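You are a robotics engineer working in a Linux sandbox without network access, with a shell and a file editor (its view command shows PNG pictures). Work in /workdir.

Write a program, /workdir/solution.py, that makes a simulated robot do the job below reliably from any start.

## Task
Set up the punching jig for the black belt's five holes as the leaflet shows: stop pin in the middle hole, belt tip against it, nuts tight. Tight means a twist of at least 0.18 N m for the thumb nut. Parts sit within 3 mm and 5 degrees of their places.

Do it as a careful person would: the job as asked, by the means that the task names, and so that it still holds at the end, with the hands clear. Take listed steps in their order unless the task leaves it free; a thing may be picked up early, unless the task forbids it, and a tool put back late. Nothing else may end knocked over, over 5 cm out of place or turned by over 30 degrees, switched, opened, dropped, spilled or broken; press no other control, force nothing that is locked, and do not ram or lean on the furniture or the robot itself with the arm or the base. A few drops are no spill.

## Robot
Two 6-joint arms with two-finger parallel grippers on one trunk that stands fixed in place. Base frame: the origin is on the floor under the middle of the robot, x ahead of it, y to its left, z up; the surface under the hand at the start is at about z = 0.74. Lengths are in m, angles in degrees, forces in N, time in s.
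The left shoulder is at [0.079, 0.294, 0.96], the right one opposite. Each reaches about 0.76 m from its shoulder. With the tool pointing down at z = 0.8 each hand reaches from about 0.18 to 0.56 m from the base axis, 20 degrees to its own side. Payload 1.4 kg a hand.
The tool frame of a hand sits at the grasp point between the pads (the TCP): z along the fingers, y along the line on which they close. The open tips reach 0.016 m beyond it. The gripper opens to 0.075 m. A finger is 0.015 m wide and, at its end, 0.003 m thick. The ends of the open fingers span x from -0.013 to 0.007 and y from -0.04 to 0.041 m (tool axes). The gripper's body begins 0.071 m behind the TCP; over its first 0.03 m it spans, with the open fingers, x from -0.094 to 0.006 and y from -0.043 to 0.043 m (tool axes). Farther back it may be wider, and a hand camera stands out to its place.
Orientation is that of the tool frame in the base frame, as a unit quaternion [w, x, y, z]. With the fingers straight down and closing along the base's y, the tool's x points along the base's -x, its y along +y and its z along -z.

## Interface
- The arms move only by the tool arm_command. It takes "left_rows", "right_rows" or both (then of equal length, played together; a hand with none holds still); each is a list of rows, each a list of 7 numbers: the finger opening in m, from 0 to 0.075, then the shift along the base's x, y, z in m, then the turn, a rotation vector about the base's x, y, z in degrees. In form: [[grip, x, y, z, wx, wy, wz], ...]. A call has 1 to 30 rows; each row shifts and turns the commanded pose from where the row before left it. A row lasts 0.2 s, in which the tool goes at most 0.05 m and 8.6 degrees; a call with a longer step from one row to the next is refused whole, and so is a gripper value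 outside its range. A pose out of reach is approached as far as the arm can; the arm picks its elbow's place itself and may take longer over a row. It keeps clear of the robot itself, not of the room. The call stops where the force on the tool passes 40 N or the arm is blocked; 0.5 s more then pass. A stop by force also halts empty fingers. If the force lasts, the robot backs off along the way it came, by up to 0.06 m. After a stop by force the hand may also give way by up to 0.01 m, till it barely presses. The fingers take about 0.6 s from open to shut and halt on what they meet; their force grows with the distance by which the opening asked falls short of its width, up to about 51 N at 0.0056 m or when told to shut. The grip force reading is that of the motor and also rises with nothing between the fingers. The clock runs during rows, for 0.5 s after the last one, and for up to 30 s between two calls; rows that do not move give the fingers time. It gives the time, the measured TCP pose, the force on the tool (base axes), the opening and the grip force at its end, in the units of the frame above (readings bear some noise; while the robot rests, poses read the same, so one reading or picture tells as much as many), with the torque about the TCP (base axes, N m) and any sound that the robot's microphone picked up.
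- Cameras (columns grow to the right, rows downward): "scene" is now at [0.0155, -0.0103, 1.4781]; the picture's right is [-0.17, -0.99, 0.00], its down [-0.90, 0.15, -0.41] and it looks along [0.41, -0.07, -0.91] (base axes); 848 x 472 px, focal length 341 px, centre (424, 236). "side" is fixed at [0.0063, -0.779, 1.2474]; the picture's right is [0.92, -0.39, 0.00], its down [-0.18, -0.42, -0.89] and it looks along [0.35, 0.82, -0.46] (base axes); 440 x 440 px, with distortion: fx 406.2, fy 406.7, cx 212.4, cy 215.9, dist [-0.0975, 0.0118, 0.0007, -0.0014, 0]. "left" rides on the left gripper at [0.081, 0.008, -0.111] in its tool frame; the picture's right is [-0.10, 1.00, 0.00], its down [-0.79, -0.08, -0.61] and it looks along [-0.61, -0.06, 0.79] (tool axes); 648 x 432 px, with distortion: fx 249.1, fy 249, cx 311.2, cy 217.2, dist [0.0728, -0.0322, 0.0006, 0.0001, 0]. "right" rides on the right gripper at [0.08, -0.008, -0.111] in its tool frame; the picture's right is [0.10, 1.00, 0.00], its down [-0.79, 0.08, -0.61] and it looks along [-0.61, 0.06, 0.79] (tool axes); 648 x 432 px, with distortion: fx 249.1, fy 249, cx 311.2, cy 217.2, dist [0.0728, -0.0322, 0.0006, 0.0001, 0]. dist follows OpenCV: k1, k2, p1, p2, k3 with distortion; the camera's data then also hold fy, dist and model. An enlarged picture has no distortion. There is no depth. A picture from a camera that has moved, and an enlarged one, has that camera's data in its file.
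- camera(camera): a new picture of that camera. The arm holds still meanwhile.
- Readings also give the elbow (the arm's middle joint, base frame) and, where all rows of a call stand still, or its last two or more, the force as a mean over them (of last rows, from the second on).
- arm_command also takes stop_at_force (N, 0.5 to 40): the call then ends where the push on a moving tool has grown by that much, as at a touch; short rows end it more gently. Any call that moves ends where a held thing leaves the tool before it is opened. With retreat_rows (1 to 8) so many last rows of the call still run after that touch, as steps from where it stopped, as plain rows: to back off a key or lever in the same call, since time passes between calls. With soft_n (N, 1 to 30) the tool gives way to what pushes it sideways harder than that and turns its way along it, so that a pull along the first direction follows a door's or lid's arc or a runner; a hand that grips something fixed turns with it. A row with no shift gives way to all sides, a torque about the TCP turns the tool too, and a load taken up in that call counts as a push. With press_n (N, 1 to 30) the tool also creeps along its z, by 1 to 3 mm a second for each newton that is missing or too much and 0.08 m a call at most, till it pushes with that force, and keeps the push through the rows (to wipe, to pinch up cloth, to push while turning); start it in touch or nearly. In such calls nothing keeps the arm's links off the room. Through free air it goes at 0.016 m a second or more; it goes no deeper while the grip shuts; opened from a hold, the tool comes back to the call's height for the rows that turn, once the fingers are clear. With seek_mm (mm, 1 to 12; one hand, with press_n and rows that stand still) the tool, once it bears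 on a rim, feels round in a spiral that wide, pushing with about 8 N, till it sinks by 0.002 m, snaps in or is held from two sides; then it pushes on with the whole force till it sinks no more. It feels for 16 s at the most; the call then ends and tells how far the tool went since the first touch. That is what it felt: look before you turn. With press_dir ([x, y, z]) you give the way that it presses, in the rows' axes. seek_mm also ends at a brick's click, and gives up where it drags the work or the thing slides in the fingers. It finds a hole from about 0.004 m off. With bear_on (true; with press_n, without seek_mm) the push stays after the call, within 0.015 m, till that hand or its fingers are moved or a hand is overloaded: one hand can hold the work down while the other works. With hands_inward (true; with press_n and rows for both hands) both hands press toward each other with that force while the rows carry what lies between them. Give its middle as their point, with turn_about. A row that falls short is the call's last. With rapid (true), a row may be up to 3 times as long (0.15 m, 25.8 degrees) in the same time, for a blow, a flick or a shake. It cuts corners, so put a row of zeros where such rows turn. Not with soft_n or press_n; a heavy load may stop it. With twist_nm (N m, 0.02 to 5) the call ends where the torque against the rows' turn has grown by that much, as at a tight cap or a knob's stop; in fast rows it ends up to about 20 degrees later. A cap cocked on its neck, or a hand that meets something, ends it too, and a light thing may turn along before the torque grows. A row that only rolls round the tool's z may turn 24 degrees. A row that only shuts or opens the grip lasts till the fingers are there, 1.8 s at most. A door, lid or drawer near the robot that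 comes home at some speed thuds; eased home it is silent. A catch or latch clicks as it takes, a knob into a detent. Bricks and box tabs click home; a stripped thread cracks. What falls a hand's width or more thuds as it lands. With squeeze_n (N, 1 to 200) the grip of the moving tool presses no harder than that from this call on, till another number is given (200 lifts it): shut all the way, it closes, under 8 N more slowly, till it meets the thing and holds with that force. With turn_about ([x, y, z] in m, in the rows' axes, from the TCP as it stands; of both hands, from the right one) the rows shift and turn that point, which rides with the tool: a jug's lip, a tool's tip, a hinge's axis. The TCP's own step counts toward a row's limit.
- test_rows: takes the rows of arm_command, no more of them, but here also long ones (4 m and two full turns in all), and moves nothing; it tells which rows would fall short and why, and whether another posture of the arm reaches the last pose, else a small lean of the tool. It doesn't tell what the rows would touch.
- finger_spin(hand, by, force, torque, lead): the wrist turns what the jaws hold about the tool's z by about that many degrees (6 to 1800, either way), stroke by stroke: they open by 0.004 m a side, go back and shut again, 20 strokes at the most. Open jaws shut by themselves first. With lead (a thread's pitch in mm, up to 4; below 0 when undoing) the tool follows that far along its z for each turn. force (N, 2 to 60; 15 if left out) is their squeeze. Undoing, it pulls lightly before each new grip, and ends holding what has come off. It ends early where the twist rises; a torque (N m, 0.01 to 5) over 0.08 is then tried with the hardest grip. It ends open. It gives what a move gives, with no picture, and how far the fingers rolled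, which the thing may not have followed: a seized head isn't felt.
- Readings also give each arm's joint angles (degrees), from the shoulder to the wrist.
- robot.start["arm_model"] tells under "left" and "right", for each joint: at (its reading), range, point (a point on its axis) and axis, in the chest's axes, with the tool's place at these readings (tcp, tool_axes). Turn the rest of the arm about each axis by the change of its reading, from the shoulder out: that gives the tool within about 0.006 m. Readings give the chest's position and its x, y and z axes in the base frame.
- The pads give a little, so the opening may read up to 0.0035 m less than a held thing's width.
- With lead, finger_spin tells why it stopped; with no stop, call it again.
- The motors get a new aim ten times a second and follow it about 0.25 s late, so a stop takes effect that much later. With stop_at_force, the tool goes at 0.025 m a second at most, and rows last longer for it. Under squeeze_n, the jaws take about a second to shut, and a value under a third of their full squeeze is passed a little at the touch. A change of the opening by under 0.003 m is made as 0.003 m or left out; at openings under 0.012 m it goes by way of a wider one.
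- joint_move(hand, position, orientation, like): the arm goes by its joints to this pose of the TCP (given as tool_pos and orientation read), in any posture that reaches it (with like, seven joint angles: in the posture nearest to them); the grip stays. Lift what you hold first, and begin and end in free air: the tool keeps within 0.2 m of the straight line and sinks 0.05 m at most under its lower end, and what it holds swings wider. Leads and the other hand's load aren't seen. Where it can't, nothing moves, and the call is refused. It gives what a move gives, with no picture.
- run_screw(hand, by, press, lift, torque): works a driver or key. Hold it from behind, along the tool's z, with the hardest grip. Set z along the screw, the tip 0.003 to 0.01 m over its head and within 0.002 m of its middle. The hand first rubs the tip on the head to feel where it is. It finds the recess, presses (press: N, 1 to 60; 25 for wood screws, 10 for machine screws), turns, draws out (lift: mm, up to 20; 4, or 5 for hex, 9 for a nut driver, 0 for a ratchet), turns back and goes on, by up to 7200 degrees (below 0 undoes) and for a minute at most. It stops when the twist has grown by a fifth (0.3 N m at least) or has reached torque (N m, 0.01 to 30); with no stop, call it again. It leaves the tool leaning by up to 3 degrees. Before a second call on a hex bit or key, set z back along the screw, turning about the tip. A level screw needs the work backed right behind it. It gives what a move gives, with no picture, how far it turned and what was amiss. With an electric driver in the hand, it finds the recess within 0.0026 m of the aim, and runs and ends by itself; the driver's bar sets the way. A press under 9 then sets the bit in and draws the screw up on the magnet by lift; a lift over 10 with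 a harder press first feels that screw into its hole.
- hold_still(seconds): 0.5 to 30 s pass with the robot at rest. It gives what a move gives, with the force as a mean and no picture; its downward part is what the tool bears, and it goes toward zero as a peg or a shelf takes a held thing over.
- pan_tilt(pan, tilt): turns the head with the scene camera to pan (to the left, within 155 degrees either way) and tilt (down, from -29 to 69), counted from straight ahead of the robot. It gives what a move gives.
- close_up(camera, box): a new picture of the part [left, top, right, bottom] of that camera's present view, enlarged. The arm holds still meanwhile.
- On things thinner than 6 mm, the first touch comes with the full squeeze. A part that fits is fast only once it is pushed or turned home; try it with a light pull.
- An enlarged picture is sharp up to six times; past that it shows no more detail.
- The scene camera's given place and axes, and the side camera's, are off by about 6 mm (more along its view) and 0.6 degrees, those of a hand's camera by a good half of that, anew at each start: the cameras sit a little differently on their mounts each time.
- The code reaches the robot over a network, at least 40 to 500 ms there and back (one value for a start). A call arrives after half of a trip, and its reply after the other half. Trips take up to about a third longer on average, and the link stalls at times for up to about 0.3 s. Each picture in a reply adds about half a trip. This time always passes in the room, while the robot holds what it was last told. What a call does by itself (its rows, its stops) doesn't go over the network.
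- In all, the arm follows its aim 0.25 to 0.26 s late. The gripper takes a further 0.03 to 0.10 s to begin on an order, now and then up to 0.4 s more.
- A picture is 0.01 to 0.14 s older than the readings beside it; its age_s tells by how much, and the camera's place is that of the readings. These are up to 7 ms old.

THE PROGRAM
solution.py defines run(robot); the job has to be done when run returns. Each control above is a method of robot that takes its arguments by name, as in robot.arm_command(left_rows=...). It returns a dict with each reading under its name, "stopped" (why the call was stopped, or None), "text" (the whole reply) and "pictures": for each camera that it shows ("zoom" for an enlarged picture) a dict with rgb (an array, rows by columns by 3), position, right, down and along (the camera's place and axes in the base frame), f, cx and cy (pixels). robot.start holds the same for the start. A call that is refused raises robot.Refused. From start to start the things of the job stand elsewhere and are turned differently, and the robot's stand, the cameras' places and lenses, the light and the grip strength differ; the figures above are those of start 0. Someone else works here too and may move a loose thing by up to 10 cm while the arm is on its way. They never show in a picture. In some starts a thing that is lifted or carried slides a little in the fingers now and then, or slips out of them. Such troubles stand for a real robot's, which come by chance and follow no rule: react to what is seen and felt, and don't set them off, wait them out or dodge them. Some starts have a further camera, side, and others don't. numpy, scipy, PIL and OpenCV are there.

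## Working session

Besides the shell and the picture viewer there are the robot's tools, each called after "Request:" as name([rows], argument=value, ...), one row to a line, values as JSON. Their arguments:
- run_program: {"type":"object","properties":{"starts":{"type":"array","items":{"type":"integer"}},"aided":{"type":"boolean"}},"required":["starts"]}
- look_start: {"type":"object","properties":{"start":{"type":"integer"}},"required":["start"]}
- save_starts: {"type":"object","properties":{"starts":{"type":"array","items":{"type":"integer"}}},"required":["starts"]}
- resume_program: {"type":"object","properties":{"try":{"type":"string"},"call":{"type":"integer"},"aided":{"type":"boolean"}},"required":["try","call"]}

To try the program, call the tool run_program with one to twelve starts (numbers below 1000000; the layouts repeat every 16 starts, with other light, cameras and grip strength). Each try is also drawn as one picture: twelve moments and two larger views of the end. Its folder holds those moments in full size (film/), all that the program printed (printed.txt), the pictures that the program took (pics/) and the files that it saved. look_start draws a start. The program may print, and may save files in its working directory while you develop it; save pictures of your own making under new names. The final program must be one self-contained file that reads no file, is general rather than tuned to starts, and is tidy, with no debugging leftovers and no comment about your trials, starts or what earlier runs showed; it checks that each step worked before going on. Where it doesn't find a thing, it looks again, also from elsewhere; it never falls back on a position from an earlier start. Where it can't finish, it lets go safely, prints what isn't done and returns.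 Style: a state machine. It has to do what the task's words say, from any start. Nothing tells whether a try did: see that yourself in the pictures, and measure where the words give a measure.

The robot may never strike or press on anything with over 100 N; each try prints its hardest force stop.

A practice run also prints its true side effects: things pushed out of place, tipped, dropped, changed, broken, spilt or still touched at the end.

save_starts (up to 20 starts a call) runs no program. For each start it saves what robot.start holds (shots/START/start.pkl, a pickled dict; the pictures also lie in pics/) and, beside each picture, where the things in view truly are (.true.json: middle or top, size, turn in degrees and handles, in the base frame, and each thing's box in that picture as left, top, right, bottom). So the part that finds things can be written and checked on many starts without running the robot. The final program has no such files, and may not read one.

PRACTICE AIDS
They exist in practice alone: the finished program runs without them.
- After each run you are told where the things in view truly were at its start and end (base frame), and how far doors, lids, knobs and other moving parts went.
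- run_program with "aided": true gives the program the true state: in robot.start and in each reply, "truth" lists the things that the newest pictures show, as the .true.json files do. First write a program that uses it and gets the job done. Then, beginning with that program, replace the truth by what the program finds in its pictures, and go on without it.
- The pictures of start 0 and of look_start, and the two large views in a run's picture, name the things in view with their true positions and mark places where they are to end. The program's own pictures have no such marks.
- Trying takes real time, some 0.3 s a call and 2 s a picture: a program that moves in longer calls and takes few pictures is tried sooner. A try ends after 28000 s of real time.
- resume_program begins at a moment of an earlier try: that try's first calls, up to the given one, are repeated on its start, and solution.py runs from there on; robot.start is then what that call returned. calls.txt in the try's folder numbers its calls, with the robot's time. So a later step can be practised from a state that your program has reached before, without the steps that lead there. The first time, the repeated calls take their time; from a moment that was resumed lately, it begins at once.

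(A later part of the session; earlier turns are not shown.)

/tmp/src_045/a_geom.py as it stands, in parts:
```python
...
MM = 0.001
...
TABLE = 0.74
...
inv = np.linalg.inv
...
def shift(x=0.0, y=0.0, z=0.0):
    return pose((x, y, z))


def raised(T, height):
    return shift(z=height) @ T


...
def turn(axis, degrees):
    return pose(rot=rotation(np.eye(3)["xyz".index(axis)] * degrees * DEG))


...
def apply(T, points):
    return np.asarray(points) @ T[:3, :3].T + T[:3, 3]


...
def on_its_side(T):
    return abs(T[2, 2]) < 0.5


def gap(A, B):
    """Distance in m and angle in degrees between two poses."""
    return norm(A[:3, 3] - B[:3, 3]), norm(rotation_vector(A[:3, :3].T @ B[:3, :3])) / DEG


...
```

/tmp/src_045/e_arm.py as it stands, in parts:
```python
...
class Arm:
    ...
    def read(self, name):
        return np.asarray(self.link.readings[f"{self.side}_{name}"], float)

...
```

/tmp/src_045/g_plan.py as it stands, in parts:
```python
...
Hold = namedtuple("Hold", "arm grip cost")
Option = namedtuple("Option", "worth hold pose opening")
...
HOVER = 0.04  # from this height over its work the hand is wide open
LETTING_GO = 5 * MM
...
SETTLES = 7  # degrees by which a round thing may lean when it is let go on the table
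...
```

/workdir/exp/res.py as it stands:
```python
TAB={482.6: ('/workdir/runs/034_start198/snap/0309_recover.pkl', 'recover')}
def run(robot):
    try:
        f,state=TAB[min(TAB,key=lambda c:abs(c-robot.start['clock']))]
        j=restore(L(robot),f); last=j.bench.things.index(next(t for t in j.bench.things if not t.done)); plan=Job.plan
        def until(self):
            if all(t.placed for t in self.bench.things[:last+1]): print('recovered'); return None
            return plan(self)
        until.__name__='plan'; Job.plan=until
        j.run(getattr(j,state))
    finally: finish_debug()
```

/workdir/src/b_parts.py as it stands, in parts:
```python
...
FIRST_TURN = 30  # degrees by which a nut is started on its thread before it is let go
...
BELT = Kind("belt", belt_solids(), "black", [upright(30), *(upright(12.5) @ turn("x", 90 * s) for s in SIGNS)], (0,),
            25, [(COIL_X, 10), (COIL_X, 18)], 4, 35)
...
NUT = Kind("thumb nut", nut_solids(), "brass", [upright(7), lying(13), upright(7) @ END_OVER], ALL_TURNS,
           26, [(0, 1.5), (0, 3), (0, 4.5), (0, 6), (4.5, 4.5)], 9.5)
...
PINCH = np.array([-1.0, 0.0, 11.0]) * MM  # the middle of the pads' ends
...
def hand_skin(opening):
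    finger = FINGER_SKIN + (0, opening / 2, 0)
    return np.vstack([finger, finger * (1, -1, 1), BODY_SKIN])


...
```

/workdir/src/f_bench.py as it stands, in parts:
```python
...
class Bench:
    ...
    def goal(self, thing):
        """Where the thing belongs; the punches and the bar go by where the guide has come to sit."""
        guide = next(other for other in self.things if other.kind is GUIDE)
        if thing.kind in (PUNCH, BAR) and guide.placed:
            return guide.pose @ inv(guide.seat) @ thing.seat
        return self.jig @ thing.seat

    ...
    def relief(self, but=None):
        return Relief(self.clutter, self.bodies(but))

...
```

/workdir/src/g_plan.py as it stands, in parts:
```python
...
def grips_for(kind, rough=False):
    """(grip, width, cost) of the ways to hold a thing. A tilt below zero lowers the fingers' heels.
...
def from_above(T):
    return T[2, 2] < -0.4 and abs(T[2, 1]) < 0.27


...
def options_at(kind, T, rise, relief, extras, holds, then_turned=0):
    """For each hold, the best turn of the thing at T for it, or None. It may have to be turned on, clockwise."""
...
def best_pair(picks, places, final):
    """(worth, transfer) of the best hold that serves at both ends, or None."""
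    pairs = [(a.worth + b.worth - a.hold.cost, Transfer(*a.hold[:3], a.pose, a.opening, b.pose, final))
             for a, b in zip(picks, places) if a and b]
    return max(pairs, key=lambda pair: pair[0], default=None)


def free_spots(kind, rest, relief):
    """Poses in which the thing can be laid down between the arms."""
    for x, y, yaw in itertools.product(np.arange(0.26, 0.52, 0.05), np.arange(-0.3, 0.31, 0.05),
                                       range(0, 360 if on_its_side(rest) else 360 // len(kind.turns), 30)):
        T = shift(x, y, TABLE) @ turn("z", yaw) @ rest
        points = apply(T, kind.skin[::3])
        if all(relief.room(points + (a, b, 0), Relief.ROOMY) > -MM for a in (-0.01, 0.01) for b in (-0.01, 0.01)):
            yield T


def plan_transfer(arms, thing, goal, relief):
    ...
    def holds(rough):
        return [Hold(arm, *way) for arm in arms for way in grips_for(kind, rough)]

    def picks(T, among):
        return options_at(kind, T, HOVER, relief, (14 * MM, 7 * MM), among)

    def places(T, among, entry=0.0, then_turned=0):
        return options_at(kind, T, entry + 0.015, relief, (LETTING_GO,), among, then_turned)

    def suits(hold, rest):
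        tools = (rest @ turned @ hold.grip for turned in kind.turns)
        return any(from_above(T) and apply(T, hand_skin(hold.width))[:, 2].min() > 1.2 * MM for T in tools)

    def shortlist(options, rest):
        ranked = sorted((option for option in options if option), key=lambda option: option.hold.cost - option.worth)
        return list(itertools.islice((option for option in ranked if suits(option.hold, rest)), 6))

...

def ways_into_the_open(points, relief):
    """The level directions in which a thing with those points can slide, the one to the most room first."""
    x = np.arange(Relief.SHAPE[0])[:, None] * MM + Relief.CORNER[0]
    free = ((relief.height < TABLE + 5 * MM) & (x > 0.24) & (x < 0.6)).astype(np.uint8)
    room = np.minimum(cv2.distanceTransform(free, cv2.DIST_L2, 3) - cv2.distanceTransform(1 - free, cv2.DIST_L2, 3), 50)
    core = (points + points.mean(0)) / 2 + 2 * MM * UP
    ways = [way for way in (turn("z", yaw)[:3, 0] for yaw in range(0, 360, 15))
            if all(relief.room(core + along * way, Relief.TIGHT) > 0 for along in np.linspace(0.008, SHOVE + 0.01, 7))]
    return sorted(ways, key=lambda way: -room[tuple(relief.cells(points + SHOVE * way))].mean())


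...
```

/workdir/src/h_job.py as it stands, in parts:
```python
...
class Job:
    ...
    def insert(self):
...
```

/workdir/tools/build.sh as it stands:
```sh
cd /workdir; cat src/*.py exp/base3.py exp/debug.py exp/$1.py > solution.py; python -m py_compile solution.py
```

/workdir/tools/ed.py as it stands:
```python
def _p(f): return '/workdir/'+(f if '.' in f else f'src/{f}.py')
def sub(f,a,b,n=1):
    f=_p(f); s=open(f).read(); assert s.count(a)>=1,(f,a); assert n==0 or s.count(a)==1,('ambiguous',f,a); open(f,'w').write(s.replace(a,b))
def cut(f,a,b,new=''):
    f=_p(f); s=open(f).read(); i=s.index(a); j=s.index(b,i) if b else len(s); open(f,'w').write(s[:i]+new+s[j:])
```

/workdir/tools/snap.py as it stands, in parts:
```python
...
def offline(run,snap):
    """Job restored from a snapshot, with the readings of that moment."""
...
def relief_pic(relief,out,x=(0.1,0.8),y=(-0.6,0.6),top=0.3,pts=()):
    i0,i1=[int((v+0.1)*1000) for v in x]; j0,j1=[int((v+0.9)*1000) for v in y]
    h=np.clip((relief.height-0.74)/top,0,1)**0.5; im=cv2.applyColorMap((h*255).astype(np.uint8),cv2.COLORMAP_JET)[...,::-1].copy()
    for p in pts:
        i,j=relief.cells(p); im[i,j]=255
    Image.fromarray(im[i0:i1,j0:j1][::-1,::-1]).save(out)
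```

```bash
cd /workdir && cat src/f_bench.py src/b_parts.py
```

```text
# ---------------------------------------------------------------- the bench

class Thing:
    """A part of the job. seat: its place in the jig's frame. pose: where it was last seen, if anywhere."""

    def __init__(self, kind, x, y, z):
        self.kind, self.seat = kind, shift(x * MM, y * MM, z * MM)
        self.pose = self.last_pose = None
        self.placed = False
        self.shoves = []  # the tool's poses from which it has been pushed
        self.twist = 0.0
        self.tries = 0

    @property
    def done(self):
        return self.placed and (self.kind is not NUT or self.twist >= TIGHT_ENOUGH)

    @property
    def body(self):
        return self.kind.solids, self.pose

    def lose(self):
        if self.pose is not None:
            self.placed, self.pose, self.last_pose = False, None, self.pose


def things_in_order():
    guide_top = BLOCK_TOP + 28
    belt_top = BED_TOP + 3.4
    return [Thing(PAD, 0, 0, PLATE_TOP + 5),
            Thing(PIN, STOP_X, 0, BED_TOP + 5),
            Thing(BELT, STOP_X + 8 + 126, 0, BED_TOP + 30),
            Thing(GUIDE, 0, 0, guide_top - 14),
            *(Thing(NUT, x, y, guide_top + 7) for x, y in STUDS),
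            *(Thing(PUNCH, HOLE_PITCH * k, 0, belt_top + 36) for k in range(-2, 3)),
            Thing(BAR, 0, 0, belt_top + 72 + 2)]


class Relief:
    """The height of all that stands on the table, on a grid of 1 mm."""

    CORNER, SHAPE = np.array([-0.1, -0.9]), (1000, 1800)
    TIGHT, ROOMY = 1, 6

    def __init__(self, clutter, bodies):
        self.height = cv2.resize(clutter, self.SHAPE[::-1], interpolation=cv2.INTER_NEAREST)
        for solids, T in bodies:
            for solid in solids:
                if not solid.flat:
                    self.add(solid.moved(T))
        self.widened = {side: cv2.dilate(self.height, cv2.getStructuringElement(cv2.MORPH_ELLIPSE, (2 * side + 1,) * 2))
                        for side in (self.TIGHT, self.ROOMY)}

    def cells(self, points):
        return np.clip(((points[:, :2] - self.CORNER) / MM + 0.5).astype(int), 0, np.array(self.SHAPE) - 1).T

    def add(self, solid):
        i, j = self.cells(solid.corners)
        area = np.s_[i.min():i.max() + 1, j.min():j.max() + 1]
        x, y = np.mgrid[area] * MM + self.CORNER[:, None, None]
        top, bottom = np.full(x.shape, 9.0), np.zeros(x.shape)
        for a, b, c, d in solid.planes:
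            z = -(a * x + b * y + d) / (c if abs(c) > 1e-6 else 1e-6)
            top, bottom = (top, np.maximum(bottom, z)) if c < -1e-6 else (np.minimum(top, z), bottom)
        self.height[area] = np.maximum(self.height[area], np.where(top >= bottom, top, 0))

    def room(self, points, side):
        """How far the points could sink before one came within `side` mm of something."""
        return (points[:, 2] - self.widened[side][tuple(self.cells(points))]).min()


def clutter_in(view, known):
    """Heights, on a grid of 4 mm, of whatever the view shows beside the table and the known bodies."""
    tone = cv2.GaussianBlur(view.tone, (0, 0), 0.7) - table_tone(view)
    other = ((np.abs(tone[..., 1]) > 0.1) | (np.abs(tone[..., 2]) > 0.16)).astype(np.uint8)
    for solids, T in known:
        other &= 1 - cv2.dilate(silhouette(view, solids, T, np.zeros(2), view.size), np.ones((7, 7), np.uint8))
    other = cv2.morphologyEx(other, cv2.MORPH_OPEN, np.ones((3, 3), np.uint8))
    other = cv2.morphologyEx(other, cv2.MORPH_CLOSE, np.ones((7, 7), np.uint8))
    x, y = (np.indices(np.array(Relief.SHAPE) // 4) + 0.5) * 4 * MM + Relief.CORNER[:, None, None]
    height = np.zeros(x.shape, np.float32)
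    alive = np.flatnonzero((x > 0.21) & ((np.abs(y) < 0.55) | (x > 0.36)))
    for z in np.arange(0.005, 0.3, 0.01):
        uv = np.clip(view.project(np.c_[x.flat[alive], y.flat[alive], np.full(len(alive), TABLE + z)]), 0, view.size - 1)
        alive = alive[other[uv[:, 1].round().astype(int), uv[:, 0].round().astype(int)] > 0]
        height.flat[alive] = z
    height = np.where(height > 0.08, height, 0.02 * (height > 0))
    for board in boards_in((height > 0.08) & (x < 0.8)):
        height = np.where(board, np.minimum(0.02 + 4 * MM * EASEL_SLOPE * np.cumsum(board, axis=0), 0.3), height)
    return (TABLE + height).astype(np.float32)


def boards_in(tall):
    """Masks of the tall patches that are so wide as to be leaflets, which lean back on their easels."""
    count, labels, patches, _ = cv2.connectedComponentsWithStats(cv2.dilate(tall.astype(np.uint8), np.ones((1, 13))))
    for k in range(1, count):
        if patches[k, cv2.CC_STAT_WIDTH] * 4 * MM > 0.35:
            hull = cv2.convexHull(cv2.findNonZero((tall & (labels == k)).astype(np.uint8)))
            yield cv2.fillConvexPoly(np.zeros(tall.shape, np.uint8), hull, 1)


def at_rest(kind, T, within=4):
    """The pose made level if it is nearly one in which the thing rests; a round thing gets a level y."""
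    for rest in kind.rests:
        across = np.cross(T[:3, 2], UP)
        if kind.round and norm(across) > 0.2:
            T = pose(T[:3, 3], np.c_[np.cross(-unit(across), T[:3, 2]), -unit(across), T[:3, 2]])
        level = pose(T[:3, 3]) @ turn("z", heading(T @ inv(rest))) @ pose(rot=rest[:3, :3])
        if gap(level, T)[1] < within:
            over = T[2, 3] - TABLE - rest[2, 3]
            return raised(level, -over) if over < 2.5 * MM else level
    return T


class Bench:
    """Where everything is, as the scene camera shows it."""

    def __init__(self, link):
        self.link = link
        self.things = things_in_order()
        self.jig = None
        self.furniture = {}
        self.whole, self.tiles, self.clutter = None, [], None
        self.earlier = []  # the tiles from when nothing was missing
        self.belt_seen = None  # the belt's pose in the pictures from when it had just been placed
        self.mistakes = []  # (kind, pose) of what turned out to be something else

    def goal(self, thing):
        """Where the thing belongs; the punches and the bar go by where the guide has come to sit."""
        guide = next(other for other in self.things if other.kind is GUIDE)
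        if thing.kind in (PUNCH, BAR) and guide.placed:
            return guide.pose @ inv(guide.seat) @ thing.seat
        return self.jig @ thing.seat

    def assembly(self, but=None):
        """The jig with what has been put on it, in the jig's frame."""
        return JIG.solids + [solid.moved(inv(self.jig) @ thing.pose) for thing in self.things
                             if thing.placed and thing is not but for solid in thing.kind.solids]

    def loose_bodies(self, but=None):
        return [(kind.solids, T) for kind, T in self.furniture.items()] + [(TRUNK, np.eye(4))] + [
            thing.body for thing in self.things if thing.pose is not None and not thing.placed and thing is not but]

    def bodies(self, but=None):
        return self.loose_bodies(but) + ([] if self.jig is None else [(self.assembly(but), self.jig)])

    def relief(self, but=None):
        return Relief(self.clutter, self.bodies(but))

    def look(self, points, most=5.0):
        return View(self.link.close_up("scene", self.whole, points, most), self.whole.camera)

    def take_pictures(self):
        self.whole = View(self.link.call("camera", camera="scene")["pictures"]["scene"], self.whole and self.whole.camera)
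        self.tiles = [self.look([(x, y + side, TABLE) for x in (0.13, 0.72) for side in (-0.2, 0.2)])
                      for y in (0.27, -0.3)]

    def trust(self, kind, T):
        """Less than 1 for an unlikely pose, or one like a pose that has led nowhere."""
        refuted = sum(other is kind and gap(T, wrong)[0] < 0.015 and T[:3, 2] @ wrong[:3, 2] > 0.7
                      for other, wrong in self.mistakes)
        return 0.8 ** (refuted + (T[2, 2] < (0.5 if kind in (BELT, GUIDE, NUT) else -0.5)))

    def best_fit(self, kind, guesses, look, mm=(3, 3, 1.5), degrees=(0.5, 0.5, 4), hand=()):
        """The pose of the guess that fits best in an enlarged picture, or None."""
        known = self.bodies() + list(hand)
        best, best_worth, view = None, FOUND, None
        guesses = [(self.trust(kind, T) * (1 + score) / 2, T) for score, T in guesses]
        for promise, T in sorted(guesses, key=lambda guess: -guess[0])[:12]:
            if promise < (best_worth if best is None else (1 + best_worth) / 2):
                break
            corners = apply(T, kind.skin)
            if view is None or not view.inside(view.project(corners), 12).all():
                view = look(np.vstack([corners + 0.012, corners - 0.012]))
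            found = fit_near(view, kind, T, mm, degrees, known)
            if promise * found.quality > best_worth:
                best, best_worth = found.pose, promise * found.quality
        return best

    def find(self, kind, views, look, hand=(), **doubts):
        """The pose of a thing of that kind that isn't known yet, by its colour, or None."""
        guesses = [guess for view in views for guess in search_colour(view, kind, self.bodies() + list(hand))]
        return self.best_fit(kind, guesses, look, hand=hand, **doubts)

    def find_anew(self, kind):
        """The pose of a thing of that kind where the pictures have changed, or None."""
        guesses = [guess for tile, earlier in zip(self.tiles, self.earlier)
                   for guess in search(tile, change(tile, earlier), kind, kind.solids, self.bodies())]
        return self.best_fit(kind, guesses, self.look, (3, 3, 3), (4, 4, 5))

    def find_jig(self):
        """The jig lies flat on the table, which also tells how the camera is off."""
        self.whole, self.jig, self.furniture, self.earlier = None, None, {}, []
        self.take_pictures()
        seen = self.find(JIG, self.tiles, self.look, mm=(3, 3, 8))
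        if seen is None:
            raise Trouble("the jig is not to be seen")
        self.jig = shift(*seen[:2, 3], TABLE) @ turn("z", heading(seen))
        for view in [self.whole] + self.tiles:
            view.camera = self.jig @ inv(seen) @ view.camera

    def find_furniture(self):
        for kind in (RACK, HOLDER):
            seen = self.find(kind, self.tiles, self.look)
            if seen is not None:
                self.furniture[kind] = at_rest(kind, seen)
        if RACK not in self.furniture:
            raise Trouble("the rack is not to be seen")
        holes = [self.furniture[RACK] @ shift(RACK_PITCH * k * MM, 0, 42 * MM) for k in range(-2, 3)]
        holes.sort(key=lambda T: gap(T, self.jig)[0])
        for thing, T in zip((thing for thing in self.things if thing.kind is PUNCH), holes):
            thing.pose = T

    def move_by(self, T):
        """Shift all that is known of the bench."""
        self.jig, self.whole.camera = T @ self.jig, T @ self.whole.camera
        self.furniture = {kind: T @ place for kind, place in self.furniture.items()}
        for thing in self.things:
            thing.pose = None if thing.pose is None else T @ thing.pose

    def still_there(self, thing):
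        """Whether the pictures show the thing where it was, or can't show that place."""
        tile = min(self.tiles, key=lambda tile: norm(tile.project(thing.pose[:3, 3]) - tile.centre))
        found = fit_near(tile, thing.kind, thing.pose, (2, 2, 1), (0.3, 0.3, 1), self.bodies(thing))
        return found.quality > SEEN or found.count < 25

    def watch_belt(self):
        """Nothing holds the belt at the stop, so a knock may undo that step."""
        belt = next(thing for thing in self.things if thing.kind is BELT)
        if belt.placed:
            seen = fit(self.tiles, BELT.solids, belt.pose, spread(np.array([3, 0.7, 0.3]), 0.2), self.bodies(belt))
            if self.belt_seen is None:
                self.belt_seen = seen.pose
            elif gap(seen.pose, self.belt_seen)[0] > 1.2 * MM or seen.quality < CONFIRMED:
                self.belt_seen = None
                belt.lose()

    def survey(self):
        """Bring the places of the loose things up to date."""
        self.take_pictures()
        self.watch_belt()
        loose = [thing for thing in self.things if not thing.placed]
        for thing in loose:
            if thing.pose is not None and thing.kind is not PUNCH and not self.still_there(thing):
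                thing.pose = None
        for thing in loose:
            if thing.pose is None:
                seen = None
                if thing.last_pose is not None:
                    seen = self.best_fit(thing.kind, [(0.7, thing.last_pose), (0.7, self.goal(thing))], self.look)
                    seen = self.find_anew(thing.kind) if seen is None else seen
                seen = self.find(thing.kind, self.tiles, self.look) if seen is None else seen
                thing.pose = None if seen is None else at_rest(thing.kind, seen)
        if all(thing.last_pose is None for thing in loose):
            self.earlier = self.tiles
        self.clutter = clutter_in(self.whole, self.bodies())


# ---------------------------------------------------------------- the jig and its parts (sizes in mm)
# The jig's x runs along the channel from the stop to the belt's coil; its origin lies on the table
# under the pad's middle. Each part's frame is its middle, with the jig's axes when it is in place.

PLATE_TOP, BED_TOP, BLOCK_TOP, STUD_TOP = 10.0, 20.1, 24.1, 61.4
STUDS = ((-60.0, 31.0), (60.0, -31.0))
STOP_X = -114.0
HOLE_PITCH, RACK_PITCH = 22.0, 36.0
COIL_X, COIL_DIAMETER = 97.5, 58.7
THREAD_LENGTH, THREAD_PITCH = 7.5, 1.25
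FIRST_TURN = 30  # degrees by which a nut is started on its thread before it is let go
TIGHT_ENOUGH, TIGHT = 0.24, 0.33  # N m on a nut: the least that is accepted, and what is aimed for
IDLE_TWIST = 0.05  # what the wrist's friction adds to the reading
EASEL_SLOPE = 2.4  # a leaflet rises no more steeply than this
SIGNS = (-1, 1)


def jig_solids():
    solids = [box(-144.7, 159.6, -49.8, 49.8, 2, PLATE_TOP, "green"),
              box(-145.1, -66.3, -13.2, 13.2, PLATE_TOP, BED_TOP, "steel"),
              box(66.3, 84.9, -13.2, 13.2, PLATE_TOP, BED_TOP, "steel"),
              box(84.9, 154.8, -22, 22, PLATE_TOP, BED_TOP, "steel")]
    for a, b in itertools.product(SIGNS, SIGNS):
        solids.append(box(30.1 * a, 84.9 * a, 14 * b, 45.8 * b, PLATE_TOP, BLOCK_TOP, "green"))
        solids.append(mark(7 + 139 * a, 37 * b, PLATE_TOP + 0.7, 7.8, "steel"))
    for x, y in STUDS:
        solids += lathe(x, y, [(BLOCK_TOP, 7.7), (STUD_TOP - 2.8, 7.7), (STUD_TOP, 6)], "steel")
    for k in (-1, 0, 1):
        solids += bore(STOP_X + 16 * k, 0, BED_TOP, 9.8, 8.2)
    return solids


def guide_solids():
    solids = [box(-75, 75, -12, 12, -14, 14, "steel")]
    for x, y in STUDS:
        s = np.sign(x)
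        solids += [box(46 * s, 75 * s, -12 * s, -44 * s, -14, 14, "steel"), *bore(x, y, 14, 11, 9)]
    for k in range(-2, 3):
        solids += bore(HOLE_PITCH * k, 0, 14, 12.6, 10.8)
    return solids


def belt_solids():
    half = [(-126, 2.3), (-117.6, 8.2), (-104.6, 12.5), (COIL_X, 12.5)]
    coil = shift(COIL_X * MM, 0, 0.3 * MM) @ turn("x", 90)
    return [prism(half + [(x, -y) for x, y in half[::-1]], -30, -26.6, "black"),
            Round(0, 0, -12.5, 12.5, COIL_DIAMETER, COIL_DIAMETER, "black", coil)]


def nut_solids():
    solids = lathe(0, 0, [(-7, 17.5), (-2.6, 17.5), (-2.6, 25.7), (6.2, 25.8), (7, 24.95)], "brass")
    return solids + [mark(0, 0, 7, 10.35, "brass bore", face) for face in (np.eye(4), turn("x", 180))]


def pin_solids():
    return (lathe(0, 0, [(-14, 6), (-13, 7.6), (-5, 7.6)], "steel")
            + lathe(0, 0, [(-5, 16), (11, 16), (14, 13)], "red") + [mark(0, 0, 14, 13, "red top")])


def punch_solids():
    return (lathe(0, 0, [(-36, 5), (-28, 10.1), (34.7, 10.1)], "rod") + lathe(0, 0, [(34.7, 10.1), (36, 7.65)], "steel")
            + [mark(0, 0, 36, 3.85, "hole")])


class Kind:
    """What is known of a sort of thing before it is seen.

    rests: how it may lie on the table, the steadiest first. turns: the turns about its z that leave it the same.
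    width: its size between the fingers, which close along its y. pinches: (x, z) of the places
    to take it by, the best first. entry: how far it goes down from the first touch to its seat.
    """

    def __init__(self, name, solids, colour, rests, turns=(0,), width=0, pinches=(), entry=0, squeeze=200):
        self.name, self.solids, self.colour, self.rests = name, solids, colour, rests
        self.turns = [turn("z", angle) for angle in turns]
        self.round = len(self.turns) > 2
        self.width, self.entry, self.squeeze = width * MM, entry * MM, squeeze
        self.pinches = [np.array([x, 0, z]) * MM for x, z in pinches]
        self.skin = np.vstack([solid.skin(4 * MM) for solid in solids if not solid.flat])


def upright(height):
    return shift(z=height * MM)


def lying(height):
    return upright(height) @ turn("y", 90)


HALF_TURNS, ALL_TURNS = (0, 180), range(0, 360, 15)
END_OVER = turn("y", 180)
JIG = Kind("jig", jig_solids(), "green", [upright(0)])
RACK = Kind("rack", [box(-98, 98, -19, 19, 0, 35.5, "walnut")], "walnut", [upright(0)], HALF_TURNS)
HOLDER = Kind("holder", [box(-26, 26, -19, 19, 0, 15.8, "walnut")], "walnut", [upright(0)], HALF_TURNS)
PAD = Kind("pad", [box(-65, 65, -12.5, 12.5, -4.6, 4.6, "blue")], "blue", [upright(5)], HALF_TURNS,
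           25, [(x, z) for xs in ((0, -8, 8), (-40, 40)) for z in (2.5, 4, 5.5) for x in xs], 10)
PIN = Kind("stop pin", pin_solids(), "red", [lying(8), upright(14), upright(14) @ END_OVER], ALL_TURNS,
           16, [(0, 3), (0, 6), (-2.5, 4), (2.5, 4), (-2.5, 8), (2.5, 8)], 9)
BELT = Kind("belt", belt_solids(), "black", [upright(30), *(upright(12.5) @ turn("x", 90 * s) for s in SIGNS)], (0,),
            25, [(COIL_X, 10), (COIL_X, 18)], 4, 35)
GUIDE = Kind("guide", guide_solids(), "steel", [upright(14), upright(30.8) @ turn("x", 90) @ turn("z", 14.8)],
             HALF_TURNS, 24, [(0, -3), (0, 3)], 37.5)
NUT = Kind("thumb nut", nut_solids(), "brass", [upright(7), lying(13), upright(7) @ END_OVER], ALL_TURNS,
           26, [(0, 1.5), (0, 3), (0, 4.5), (0, 6), (4.5, 4.5)], 9.5)
PUNCH = Kind("punch", punch_solids(), "rod", [lying(5)], ALL_TURNS, 10,
             [(0, 20), (0, 24), (0, 28)] + [(x, 24) for x in (-2.5, 2.5, -5, 5)], 29)
BAR = Kind("striking bar", [box(-56, 56, -11, 11, -9, 9, "black")], "black", [upright(9)], HALF_TURNS,
           22, [(0, 0), (0, 3), (0, 5)], 8)


# ---------------------------------------------------------------- the hand (sizes in mm, tool frame)

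FULL_OPENING = 0.075
FINGER_FRONT = 6.1
# z, x of the back edge, thickness
FINGER_BLADE = ((16, -6.4, 2.74), (-11.35, -26.8, 7.68), (-45, -40.4, 21.8))
FINGER_BULK = ((16, -7, 3), (-11.35, -28, 8), (-27, -45, 14), (-39, -61, 20), (-46, -77, 23), (-50, -99, 26),
               (-64, -99, 26))
PINCH = np.array([-1.0, 0.0, 11.0]) * MM  # the middle of the pads' ends


def finger_solids(opening, material="hand", sections=FINGER_BULK):
    solids, inner = [], opening / MM / 2 + 0.13
    for s in SIGNS:
        rings = [[(FINGER_FRONT, s * inner, z), (FINGER_FRONT, s * (inner + thick), z),
                  (back, s * (inner + thick), z), (back, s * inner, z)] for z, back, thick in sections]
        for a, b in zip(rings, rings[1:]):
            tip = [(a[0], a[1]), (a[0], a[3])] if a is rings[0] else []
            solids.append(Solid(a + b, material, [(a[1], b[1]), (a[3], b[3])] + tip))
    return solids


def hand_solids(opening):
    return finger_solids(opening) + [box(-97, 6, -45, 45, -90, -58, "hand")]


def hand_skins():
    """Points on the right finger, shut, and on the rest of the hand with some room round it."""
    finger = np.vstack([solid.skin((2.5 if k == 0 else 7) * MM) for k, solid in enumerate(finger_solids(0)[6:])])
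    body = [box(-101, 9, -47, 47, -92, -58, "hand"), box(-15, 75, -16, 16, -135, -108, "hand"),
            box(60, 108, -28, 28, -142, -98, "hand"), box(-90, 2, -46, 46, -260, -92, "hand")]
    return finger, np.vstack([solid.skin(spacing * MM) for solid, spacing in zip(body, (8, 12, 10, 22))])


FINGER_SKIN, BODY_SKIN = hand_skins()


@functools.cache
def hand_skin(opening):
    finger = FINGER_SKIN + (0, opening / 2, 0)
    return np.vstack([finger, finger * (1, -1, 1), BODY_SKIN])


OPEN_HAND, SHUT_HAND = hand_skin(FULL_OPENING), hand_skin(0)
# the motor that stands out from the wrist, in the frame of the wrist's first joint
WRIST_SKIN = Round(74, 0, 30, 95, 68, 68, "hand", turn("y", 90)).skin(8 * MM)

# the slab that the arms stand on, in the base frame
TRUNK = [box(-100, 166, -440, 440, 820, 880, "hand")]
TRUNK_EDGE, TRUNK_SIDE, TRUNK_TOP = TRUNK[0].corners.max(0)
```

```bash
cd /workdir && cat tools/snap.py && cat tools/multi.py && time python /tmp/b1.py 045_start212 045_start213 045_start214
```

```text
import sys; sys.path.insert(0,'/workdir/tools')
from dev import *
g=load_src()
np.set_printoptions(precision=3,suppress=True,linewidth=170)
def offline(run,snap):
    """Job restored from a snapshot, with the readings of that moment."""
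    import os
    L=load_log(run); f=glob.glob(f'/workdir/runs/{run}/snap/{snap}*')[0]; n=int(os.path.basename(f)[:4])
    src=open('/workdir/exp/debug.py').read(); src=src[src.index('KINDS='):src.index('def _wrap')]
    g.update(pickle=pickle,os=os,LOG=[]); exec(src,g)
    first=int(open(f'/workdir/runs/{run}/debug.txt').readline().split()[0])
    class R:
        start=L[max(n-1-first,0)]['state']
        class Refused(Exception): pass
    return g['restore'](R,f),L
def relief_pic(relief,out,x=(0.1,0.8),y=(-0.6,0.6),top=0.3,pts=()):
    i0,i1=[int((v+0.1)*1000) for v in x]; j0,j1=[int((v+0.9)*1000) for v in y]
    h=np.clip((relief.height-0.74)/top,0,1)**0.5; im=cv2.applyColorMap((h*255).astype(np.uint8),cv2.COLORMAP_JET)[...,::-1].copy()
    for p in pts:
        i,j=relief.cells(p); im[i,j]=255
    Image.fromarray(im[i0:i1,j0:j1][::-1,::-1]).save(out)
"""multi.py RUN:SNAP ... : debug build that resumes from whichever snapshot fits, and stops once the thing in hand is done"""
import sys,glob,pickle,os
tab={}
for a in sys.argv[1:]:
    run,snap=a.split(':'); f=glob.glob(f'/workdir/runs/{run}/snap/{snap}*')[0]; b=os.path.basename(f)
    L=pickle.load(open(f'/workdir/runs/{run}/log.pkl','rb')); first=int(open(f'/workdir/runs/{run}/debug.txt').readline().split()[0])
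    tab[float(L[int(b[:4])-1-first]['state']['clock'])]=(f,b[5:-4]); print(run,int(b[:4]),b[5:-4])
open('/workdir/exp/res.py','w').write(f'''TAB={tab!r}
def run(robot):
    try:
        f,state=TAB[min(TAB,key=lambda c:abs(c-robot.start['clock']))]
        j=restore(L(robot),f); last=j.bench.things.index(next(t for t in j.bench.things if not t.done)); plan=Job.plan
        def until(self):
            if all(t.placed for t in self.bench.things[:last+1]): print('recovered'); return None
            return plan(self)
        until.__name__='plan'; Job.plan=until
        j.run(getattr(j,state))
    finally: finish_debug()
''')
os.system('sh /workdir/tools/build.sh res')
374
start212 1 (0.29,-0.02,-95) r w59 0>0 side(0.31,-0.30,-90) 0s | r w59 20>20 side(0.26,-0.30,-120) 1s | r w59 20>20 side(0.26,-0.30,-120) 1s | r w59 20>20 side(0.26,-0.30,-120) 1s
start212 2 (0.27,-0.02,-92) r w59 10>10 side(0.26,-0.15,-60) 0s | r w59 0>0 side(0.51,-0.05,-90) 0s | r w59 47>43 up(0.26,-0.10,-120) 0s | r w25 10>10 FINAL(0.40,-0.04,-90) 0s
start213 1 (0.28,-0.10,-85) r w59 20>20 side(0.26,-0.15,-120) 0s | r w59 38>52 up(0.31,0.25,0) 0s | l w25 38>38 FINAL(0.40,-0.09,-90) 0s
start213 2 (0.29,-0.07,-97) NONE 1s
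start214 1 (0.27,-0.13,96) l w59 10>10 side(0.46,0.25,180) 0s | l w59 0>0 side(0.46,0.25,0) 1s | l w59 47>43 up(0.26,-0.15,120) 0s | r w25 10>10 FINAL(0.39,-0.08,-90) 0s
start214 2 (0.28,-0.09,132) l w59 20>20 side(0.46,0.25,-30) 1s | l w59 0>0 side(0.46,0.25,-30) 1s | l w59 0>0 side(0.46,0.25,-30) 1s | l w59 0>0 side(0.46,0.25,-30) 1s
real	0m19.352s
user	0m16.889s
sys	0m2.590s
```

```bash
cd /workdir && python - <<'E'
import sys; sys.path.insert(0,'tools')
from ed import *
cut('g_plan','    def shortlist(options, rest):','def ways_into_the_open','''    def shortlist(options, rest, wanted=bool):
        ranked = sorted((option for option in options if option), key=lambda option: option.hold.cost - option.worth)
        return list(itertools.islice((option for option in ranked if suits(option.hold, rest) and wanted(option)), 6))

    @functools.cache
    def spots(k):
        return list(free_spots(kind, kind.rests[k], relief))

    def relays(starts, ends, k, lean=0, wanted=bool):
        """(worth, transfer) of the ways to lay the thing down in its k-th rest so that one of `ends` can take it."""
        rest = kind.rests[k]
        tipped = rest @ turn("y", lean)
        tipped = raised(tipped, (apply(rest, kind.skin)[:, 2].min() - apply(tipped, kind.skin)[:, 2].min()))
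        starts = shortlist(starts, tipped)
        ends = starts and shortlist(ends, rest, wanted)
        for spot in spots(k) if ends else ():
            down = best_pair(starts, places(spot @ inv(rest) @ tipped, [option.hold for option in starts]), False)
            up = down and best_pair(picks(spot, [option.hold for option in ends]), ends, True)
            if up:
                yield down[0] + up[0] - gap(spot, thing.pose)[0], down[1]

    def leads_on(option):
        return any(any(relays([option], at_goal, k)) for k in range(len(kind.rests)))

    at_goal = places(goal, holds(False), kind.entry, FIRST_TURN * (kind is NUT))
    best = best_pair(picks(thing.pose, holds(False)), at_goal, True)
    if best is None and any(at_goal):
        at_source = picks(thing.pose, holds(True))
        anywhere = [Option(0, hold, goal, 0) for hold in holds(True)]
        aims = ((at_goal, bool), (anywhere, leads_on), (anywhere, bool))
        leans = (0, -SETTLES, SETTLES) if kind.round else (0,)
        for (ends, wanted), lean, k in itertools.product(aims, leans, range(len(kind.rests))):
            best = best or max(relays(at_source, ends, k, lean, wanted), key=lambda pair: pair[0], default=None)
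    return best and best[1]


''')
E
time python /tmp/b1.py 045_start212 045_start213 045_start214 045_start209 045_start210 045_start211; cat /tmp/q9.py
```

```text
374
start212 1 (0.29,-0.02,-95) r w59 0>0 side(0.31,-0.15,-90) 1s | r w59 0>0 side(0.31,-0.15,-90) 1s | r w59 0>0 side(0.31,-0.15,-90) 1s | r w59 0>0 side(0.31,-0.15,-90) 1s
start212 2 (0.27,-0.02,-92) r w59 10>10 side(0.26,-0.15,-60) 0s | r w59 0>0 side(0.51,-0.05,-90) 0s | r w59 47>43 up(0.26,-0.10,-120) 0s | r w25 10>10 FINAL(0.40,-0.04,-90) 0s
start213 1 (0.28,-0.10,-85) NONE 1s
start213 2 (0.29,-0.07,-97) NONE 0s
start214 1 (0.27,-0.13,96) l w59 10>10 side(0.46,0.20,120) 0s | l w59 0>0 side(0.51,0.20,90) 0s | l w59 47>43 up(0.26,-0.15,120) 0s | r w25 10>10 FINAL(0.39,-0.08,-90) 0s
start214 2 (0.28,-0.09,132) l w59 20>20 side(0.46,0.20,-30) 1s | l w59 0>0 side(0.46,0.20,-30) 1s | l w59 0>0 side(0.46,0.20,-30) 1s | l w59 0>0 side(0.46,0.20,-30) 1s
start209 1 (0.34,-0.04,-74) r w59 0>0 side(0.36,0.10,-150) 1s | r w59 38>52 up(0.31,-0.30,-30) 0s | r w25 0>0 FINAL(0.45,-0.03,-90) 0s
start209 2 (0.32,-0.01,-76) l w59 0>0 side(0.31,0.30,0) 0s | l w59 38>52 up(0.31,-0.05,60) 0s | r w25 0>0 FINAL(0.45,-0.03,-90) 0s
start210 1 (0.29,-0.08,-89) r w59 0>0 side(0.26,-0.05,60) 0s | l w59 0>0 side(0.26,-0.05,60) 1s | l w59 0>0 side(0.26,-0.05,60) 1s | l w59 0>0 side(0.26,-0.05,60) 1s
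start210 2 (0.31,-0.15,-86) r w59 0>0 side(0.31,-0.00,30) 0s | r w59 47>43 up(0.31,-0.00,-150) 0s | r w25 0>0 FINAL(0.39,-0.19,-89) 0s
start211 1 (0.34,-0.21,-89) r w59 10>10 side(0.26,-0.20,-90) 1s | r w59 38>52 up(0.41,0.15,-120) 0s | r w25 10>10 FINAL(0.45,-0.13,-90) 0s
start211 2 (0.31,-0.22,-85) r w59 0>0 side(0.41,0.15,-120) 1s | r w59 47>43 up(0.36,0.05,-150) 0s | r w25 0>0 FINAL(0.45,-0.13,-90) 0s
import sys,re,time; sys.path.insert(0,'/workdir/tools')
from snap import *
globals().update(g)
def chain(j,t,T):
    t.pose=at_rest(t.kind,T); out=[]
    for k in range(4):
        R=j.bench.relief(t); t0=time.time(); p=plan_transfer(j.arms,t,j.bench.goal(t),R)
        if not p: out.append('NONE %.0fs'%(time.time()-t0)); break
        out.append('%s t%.0f p(%.1f,%.1f) ->(%.2f,%.2f,zz%.2f) %.0fs'%(p.arm.side[0],np.degrees(np.arctan2(-p.grip[2,0],-p.grip[2,2])),*(apply(p.grip,PINCH)[[0,2]]*1e3),*p.target[:2,3],p.target[2,2],time.time()-t0))
        if p.final: break
        t.pose=at_rest(t.kind,p.target,8)
    print('   ',t.kind.name,T[:3,3],'|',' | '.join(out),flush=True)
def snap_for(run,name):
    for l in open(f'/workdir/runs/{run}/debug.txt'):
        if '== approach '+name in l: return last
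        if '== plan' in l: last='%04d_plan'%int(l.split()[0])
if __name__=='__main__':
  for run in sys.argv[1:]:
    j,L=offline(run,snap_for(run,'thumb nut')); t=next(t for t in j.bench.things if not t.done); print(run,j.bench.jig[:3,3])
    chain(j,t,t.pose@END_OVER)
    chain(j,t,shift(0.3,-0.03,TABLE)@NUT.rests[2])
    j,L=offline(run,snap_for(run,'stop pin')); t=next(t for t in j.bench.things if not t.done)
    chain(j,t,shift(0.3,-0.03,TABLE)@PIN.rests[2])
real	0m26.233s
user	0m24.051s
sys	0m2.344s
```

```bash
cd /workdir && cat > /tmp/b2.py <<'E'
import sys,time; sys.path.insert(0,'/workdir/tools')
from snap import *
globals().update(g)
run=sys.argv[1]
ls=open(f'/workdir/runs/{run}/debug.txt').read().split('\n'); k=next(i for i,l in enumerate(ls) if '== approach belt' in l); n=int([l for l in ls[:k] if '== plan' in l][-1].split()[0])
j,L=offline(run,'%04d_plan'%n); t=j.bench.things[2]; G=j.bench.goal(t); R=j.bench.relief(t); kind=BELT
relief_pic(R,'/tmp/rel.png')
S=[list(free_spots(BELT,r,R)) for r in BELT.rests]; print([len(s) for s in S])
def suits(hold, rest):
    tools = (rest @ turned @ hold.grip for turned in kind.turns)
    return any(from_above(T) and apply(T, hand_skin(hold.width))[:, 2].min() > 1.2 * MM for T in tools)
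H=[Hold(arm,*w) for arm in j.arms for w in grips_for(BELT,True)]
F=[Hold(arm,*w) for arm in j.arms for w in grips_for(BELT,False)]
ag=[o for o in options_at(kind,G,.02,R,(LETTING_GO,),F) if o]
print('at goal',len(ag))
def tl(T): return np.degrees(np.arctan2(-T[2,0],-T[2,2]))
ok0=[any(options_at(kind,s,HOVER,R,(.014,.007),[o.hold for o in ag])) for s in S[0]]; print('upright spots that lead to goal',sum(ok0))
for k in (1,2):
  for h in H:
    if suits(h,BELT.rests[0]) and suits(h,BELT.rests[k]):
        d=[bool(options_at(kind,s,.015,R,(LETTING_GO,),[h])[0]) for s in S[0]]
        u=[bool(options_at(kind,s,HOVER,R,(.014,.007),[h])[0]) for s in S[k]]
        print(k,h.arm.side,'%.0f>%.0f'%(tl(BELT.rests[k]@h.grip),tl(BELT.rests[0]@h.grip)),apply(h.grip,PINCH)*1e3,'cost %.2f'%h.cost,'pickable',sum(u),'putdown',sum(d),'useful',sum(a and b for a,b in zip(d,ok0)))
E
python /tmp/b2.py 045_start212; python /tmp/b2.py 045_start213
```

```text
[68, 45, 45]
at goal 47
upright spots that lead to goal 66
1 left 47>-43 [97.5 -6.   1.5] cost 1.86 pickable 1 putdown 1 useful 1
1 left -38>52 [97.5 -6.   1.5] cost 1.76 pickable 0 putdown 2 useful 2
1 right 47>-43 [97.5 -6.   1.5] cost 1.86 pickable 1 putdown 2 useful 2
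1 right -38>52 [97.5 -6.   1.5] cost 1.76 pickable 9 putdown 0 useful 0
2 left -38>52 [97.5  6.   1.5] cost 1.76 pickable 5 putdown 0 useful 0
2 left 47>-43 [97.5  6.   1.5] cost 1.86 pickable 0 putdown 0 useful 0
2 right -38>52 [97.5  6.   1.5] cost 1.76 pickable 4 putdown 0 useful 0
2 right 47>-43 [97.5  6.   1.5] cost 1.86 pickable 1 putdown 6 useful 6
[53, 43, 40]
at goal 49
upright spots that lead to goal 41
1 left 47>-43 [97.5 -6.   1.5] cost 1.86 pickable 4 putdown 2 useful 1
1 left -38>52 [97.5 -6.   1.5] cost 1.76 pickable 1 putdown 4 useful 3
1 right 47>-43 [97.5 -6.   1.5] cost 1.86 pickable 2 putdown 0 useful 0
1 right -38>52 [97.5 -6.   1.5] cost 1.76 pickable 6 putdown 2 useful 2
2 left -38>52 [97.5  6.   1.5] cost 1.76 pickable 4 putdown 4 useful 4
2 left 47>-43 [97.5  6.   1.5] cost 1.86 pickable 3 putdown 2 useful 2
2 right -38>52 [97.5  6.   1.5] cost 1.76 pickable 2 putdown 4 useful 0
2 right 47>-43 [97.5  6.   1.5] cost 1.86 pickable 1 putdown 2 useful 2
```

```bash
cd /workdir && python - <<'E'
import sys; sys.path.insert(0,'tools')
from ed import *
cut('g_plan','    for x, y, yaw in itertools.product(np.arange(0.26, 0.52, 0.05)','        T = shift(x, y, TABLE) @ turn("z", yaw) @ rest','''    step, yaw_step = (0.025, 15) if kind is BELT else (0.05, 30)
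    yaws = range(0, 360 if on_its_side(rest) else 360 // len(kind.turns), yaw_step)
    for x, y, yaw in itertools.product(np.arange(0.26, 0.52, step), np.arange(-0.3, 0.31, step), yaws):
''')
E
time python /tmp/b1.py 045_start212 045_start213 045_start214 045_start210 045_start215 045_start218 045_start219 045_start221 045_start222
```

```text
374
start212 1 (0.29,-0.02,-95) l w59 0>0 side(0.34,0.13,180) 2s | l w59 38>52 up(0.26,-0.17,120) 1s | r w25 10>10 FINAL(0.40,-0.04,-90) 0s
start212 2 (0.27,-0.02,-92) l w59 10>10 side(0.39,0.28,-60) 2s | r w59 47>43 up(0.26,-0.10,-120) 1s | r w25 10>10 FINAL(0.40,-0.04,-90) 0s
start213 1 (0.28,-0.10,-85) r w59 20>20 side(0.26,-0.15,-120) 2s | r w59 38>52 up(0.49,-0.10,-90) 1s | r w25 0>0 FINAL(0.40,-0.09,-90) 0s
start213 2 (0.29,-0.07,-97) r w59 0>0 side(0.29,-0.07,-90) 2s | l w59 0>0 side(0.31,0.28,-15) 2s | r w59 47>43 up(0.26,-0.15,-120) 1s | r w25 10>10 FINAL(0.40,-0.09,-90) 0s
start214 1 (0.27,-0.13,96) l w59 10>10 side(0.51,0.18,105) 3s | l w59 47>43 up(0.26,-0.15,120) 1s | r w25 10>10 FINAL(0.39,-0.08,-90) 0s
start214 2 (0.28,-0.09,132) l w59 38>52 up(0.51,-0.10,105) 1s | r w25 0>0 FINAL(0.39,-0.08,-90) 0s
start210 1 (0.29,-0.08,-89) r w59 0>0 side(0.26,0.00,45) 2s | l w59 47>43 up(0.29,-0.07,105) 1s | r w25 0>0 FINAL(0.39,-0.19,-89) 0s
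start210 2 (0.31,-0.15,-86) r w59 0>0 side(0.36,0.13,-90) 3s | r w59 47>43 up(0.31,0.08,-150) 1s | r w25 0>0 FINAL(0.39,-0.19,-89) 0s
start215 1 (0.29,-0.02,-95) r w59 20>20 side(0.29,-0.05,-120) 2s | r w59 38>52 up(0.49,0.00,-90) 1s | r w25 0>0 FINAL(0.39,0.01,-90) 0s
start215 2 (0.26,-0.02,-91) l w59 10>10 side(0.46,0.23,165) 2s | l w59 38>52 up(0.51,-0.10,105) 1s | r w25 0>0 FINAL(0.39,0.01,-90) 0s
start218 1 (0.60,-0.44,132) r w59 10>10 side(0.51,-0.22,90) 2s | l w59 47>43 up(0.39,0.08,165) 1s | r w25 0>0 FINAL(0.39,-0.15,-90) 0s
start218 2 (0.60,-0.51,135) r w59 0>0 side(0.41,0.08,180) 2s | l w59 47>43 up(0.29,0.13,-45) 1s | r w25 0>0 FINAL(0.39,-0.15,-90) 0s
start219 1 (0.37,-0.06,-99) r w59 0>0 side(0.34,-0.22,-120) 4s | r w59 38>52 up(0.34,-0.30,-60) 1s | r w25 10>10 FINAL(0.44,-0.04,-91) 0s
start219 2 (0.35,-0.06,-96) r w59 0>0 side(0.31,-0.30,-45) 4s | r w59 47>43 up(0.29,-0.12,-135) 1s | r w25 0>0 FINAL(0.44,-0.04,-91) 0s
start221 1 (0.36,-0.17,-104) r w59 0>0 side(0.36,-0.17,-135) 5s | r w59 38>52 up(0.34,-0.20,-45) 2s | r w25 0>0 FINAL(0.50,-0.15,-90) 0s
start221 2 (0.33,-0.17,-102) r w59 0>0 side(0.31,-0.30,-45) 3s | r w59 38>52 up(0.34,-0.30,45) 1s | r w25 0>0 FINAL(0.50,-0.15,-90) 0s
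start222 1 (0.26,-0.04,-76) l w59 0>0 side(0.34,0.13,180) 3s | l w59 38>52 up(0.49,-0.05,-90) 1s | r w25 0>0 FINAL(0.39,-0.05,-90) 0s
start222 2 (0.27,-0.00,-87) l w59 10>10 side(0.39,0.20,180) 2s | l w59 47>43 up(0.34,0.15,180) 1s | r w25 0>0 FINAL(0.39,-0.05,-90) 0s
real	1m17.513s
user	1m15.335s
sys	0m2.371s
```

```bash
cd /workdir; ls runs/045_start213/snap | sed -n '/^020/,/^022/p' | head; ls runs/045_start223/snap | sed -n '/^048/,/^050/p' | head -5; python tools/multi.py 045_start213:0208_recover 045_start223:0484_recover
```

```text
0208_recover.pkl
0211_survey.pkl
0227_plan.pkl
0484_recover.pkl
0487_survey.pkl
0495_plan.pkl
0530_insert.pkl
0542_recover.pkl
045_start213 208 recover
045_start223 484 recover
```

Request:
resume_program(try="045_start213", call=208)

```text
start 213: the program ran to its end; ended at 3892 s after 2885 calls; force stops 0; side effects: none; picture: runs/046_start213/film.png
truly, at the start (base frame, m): punching pad middle [0.55, 0.32, 0.745], turned -20.0 degrees; stop pin middle [0.484, -0.214, 0.754], turned -52.0 degrees; pointed belt blank middle [0.242, -0.071, 0.77], turned -85.0 degrees; punch guide middle [0.33, 0.174, 0.754], turned 5.0 degrees; drive punch middle [0.47, -0.283, 0.782], turned -90.0 degrees; drive punch middle [0.47, -0.319, 0.782], turned -90.0 degrees; drive punch middle [0.47, -0.355, 0.782], turned -90.0 degrees; drive punch middle [0.47, -0.391, 0.782], turned -90.0 degrees; drive punch middle [0.47, -0.427, 0.782], turned -90.0 degrees; striking bar middle [0.481, 0.199, 0.749], turned 27.0 degrees; thumb nut middle [0.286, -0.261, 0.747], turned -145.0 degrees; thumb nut middle [0.403, -0.362, 0.747], turned -6.0 degrees; brass buckle prong middle [0.282, -0.604, 0.751], turned to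 -0.0 degrees (shut 0.0, open 75.0); leather washer middle [0.36, 0.383, 0.745], turned -90.0 degrees; leather washer middle [0.285, 0.383, 0.745], turned -90.0 degrees; brass pommel middle [0.435, 0.383, 0.749], turned -90.0 degrees
truly, at the end (base frame, m): punching pad middle [0.395, -0.071, 0.755], turned -90.0 degrees; stop pin middle [0.395, 0.044, 0.765], turned 144.0 degrees; pointed belt blank middle [0.298, -0.078, 0.752], turned -87.0 degrees; punch guide middle [0.33, 0.174, 0.754], turned 5.0 degrees; drive punch middle [0.47, -0.283, 0.782], turned -90.0 degrees; drive punch middle [0.47, -0.319, 0.782], turned -90.0 degrees; drive punch middle [0.47, -0.355, 0.782], turned -90.0 degrees; drive punch middle [0.47, -0.391, 0.782], turned -90.0 degrees; drive punch middle [0.47, -0.427, 0.782], turned -90.0 degrees; striking bar middle [0.481, 0.199, 0.749], turned 27.0 degrees; thumb nut middle [0.286, -0.261, 0.747], turned -145.0 degrees; thumb nut middle [0.403, -0.362, 0.747], turned -6.0 degrees; brass buckle prong middle [0.282, -0.604, 0.751], turned to -0.0 degrees (shut 0.0, open 75.0); leather washer middle [0.285, 0.575, 0.745], turned -90.0 degrees; leather washer middle [0.285, 0.511, 0.745], turned -90.0 degrees; brass buckle middle [0.287, -0.648, 0.744], turned -84.0 degrees
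truly, parts that move: brass buckle prong turns from 0 (shut) to 75 (open) degrees: -0 at the start, -0 to -0 on the way, -0 at the end
scout: the belt is not to be seen
scout: the belt is not to be seen
scout: the belt is not to be seen
scout: the belt is not to be seen
approach: the belt is not where it was
scout: the belt is not to be seen
scout: the belt is not to be seen
scout: the belt is not to be seen
approach: the belt is not where it was
scout: the belt is not to be seen
scout: the belt is not to be seen
scout: the belt is not to be seen
scout: the belt is not to be seen
scout: the belt is not to be seen
scout: the belt is not to be seen
not done: placing the belt
not done: placing the guide
not done: placing the thumb nut
not done: placing the thumb nut
not done: placing the punch
not done: placing the punch
not done: placing the punch
not done: placing the punch
not done: placing the punch
not done: placing the striking bar
```

Request:
resume_program(try="045_start223", call=484)

```text
start 223: the program ran to its end; ended at 1041 s after 128 calls; force stops 0; side effects: none; picture: runs/047_start223/film.png
truly, at the start (base frame, m): punching pad middle [0.603, 0.074, 0.745], turned -65.0 degrees; stop pin middle [0.429, -0.249, 0.754], turned 14.0 degrees; pointed belt blank middle [0.319, -0.12, 0.77], turned -89.0 degrees; punch guide middle [0.361, 0.178, 0.754], turned -69.0 degrees; drive punch middle [0.57, -0.283, 0.782], turned -90.0 degrees; drive punch middle [0.57, -0.319, 0.782], turned -90.0 degrees; drive punch middle [0.57, -0.355, 0.782], turned -90.0 degrees; drive punch middle [0.57, -0.391, 0.782], turned -90.0 degrees; drive punch middle [0.57, -0.427, 0.782], turned -90.0 degrees; striking bar middle [0.61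, 0.291, 0.749], turned 115.0 degrees; thumb nut middle [0.382, -0.19, 0.747], turned 37.0 degrees; thumb nut middle [0.345, -0.346, 0.747], turned 47.0 degrees; brass buckle prong middle [0.382, -0.604, 0.751], turned to -0.0 degrees (shut 0.0, open 75.0); brass buckle middle [0.387, -0.648, 0.744], turned -84.0 degrees; belt keeper middle [0.505, -0.62, 0.747], turned -75.0 degrees; leather washer middle [0.385, 0.383, 0.745], turned -90.0 degrees
truly, at the end (base frame, m): punching pad middle [0.495, -0.07, 0.755], turned -90.0 degrees; stop pin middle [0.495, 0.044, 0.765], turned 28.0 degrees; pointed belt blank middle [0.495, -0.09, 0.79], turned -90.0 degrees; punch guide middle [0.495, -0.07, 0.778], turned -90.0 degrees; drive punch middle [0.57, -0.283, 0.782], turned -90.0 degrees; drive punch middle [0.57, -0.319, 0.782], turned -90.0 degrees; drive punch middle [0.57, -0.355, 0.782], turned -90.0 degrees; drive punch middle [0.57, -0.391, 0.782], turned -90.0 degrees; drive punch middle [0.57, -0.427, 0.782], turned -90.0 degrees; striking bar middle [0.61, 0.291, 0.749], turned 115.0 degrees; thumb nut middle [0.526, -0.01, 0.799], turned 34.0 degrees; thumb nut middle [0.464, -0.13, 0.806], turned -92.0 degrees; punching leaflet middle [0.781, -0.036, 0.873], turned -96.0 degrees; leather washer middle [0.385, 0.511, 0.745], turned -90.0 degrees; leather washer middle [0.385, 0.575, 0.745], turned -90.0 degrees; leather washer middle [0.385, 0.447, 0.745], turned -90.0 degrees
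truly, parts that move: brass buckle prong turns from 0 (shut) to 75 (open) degrees: -0 at the start, -0 to -0 on the way, -0 at the end
approach: the thumb nut is not where it was
recovered
```

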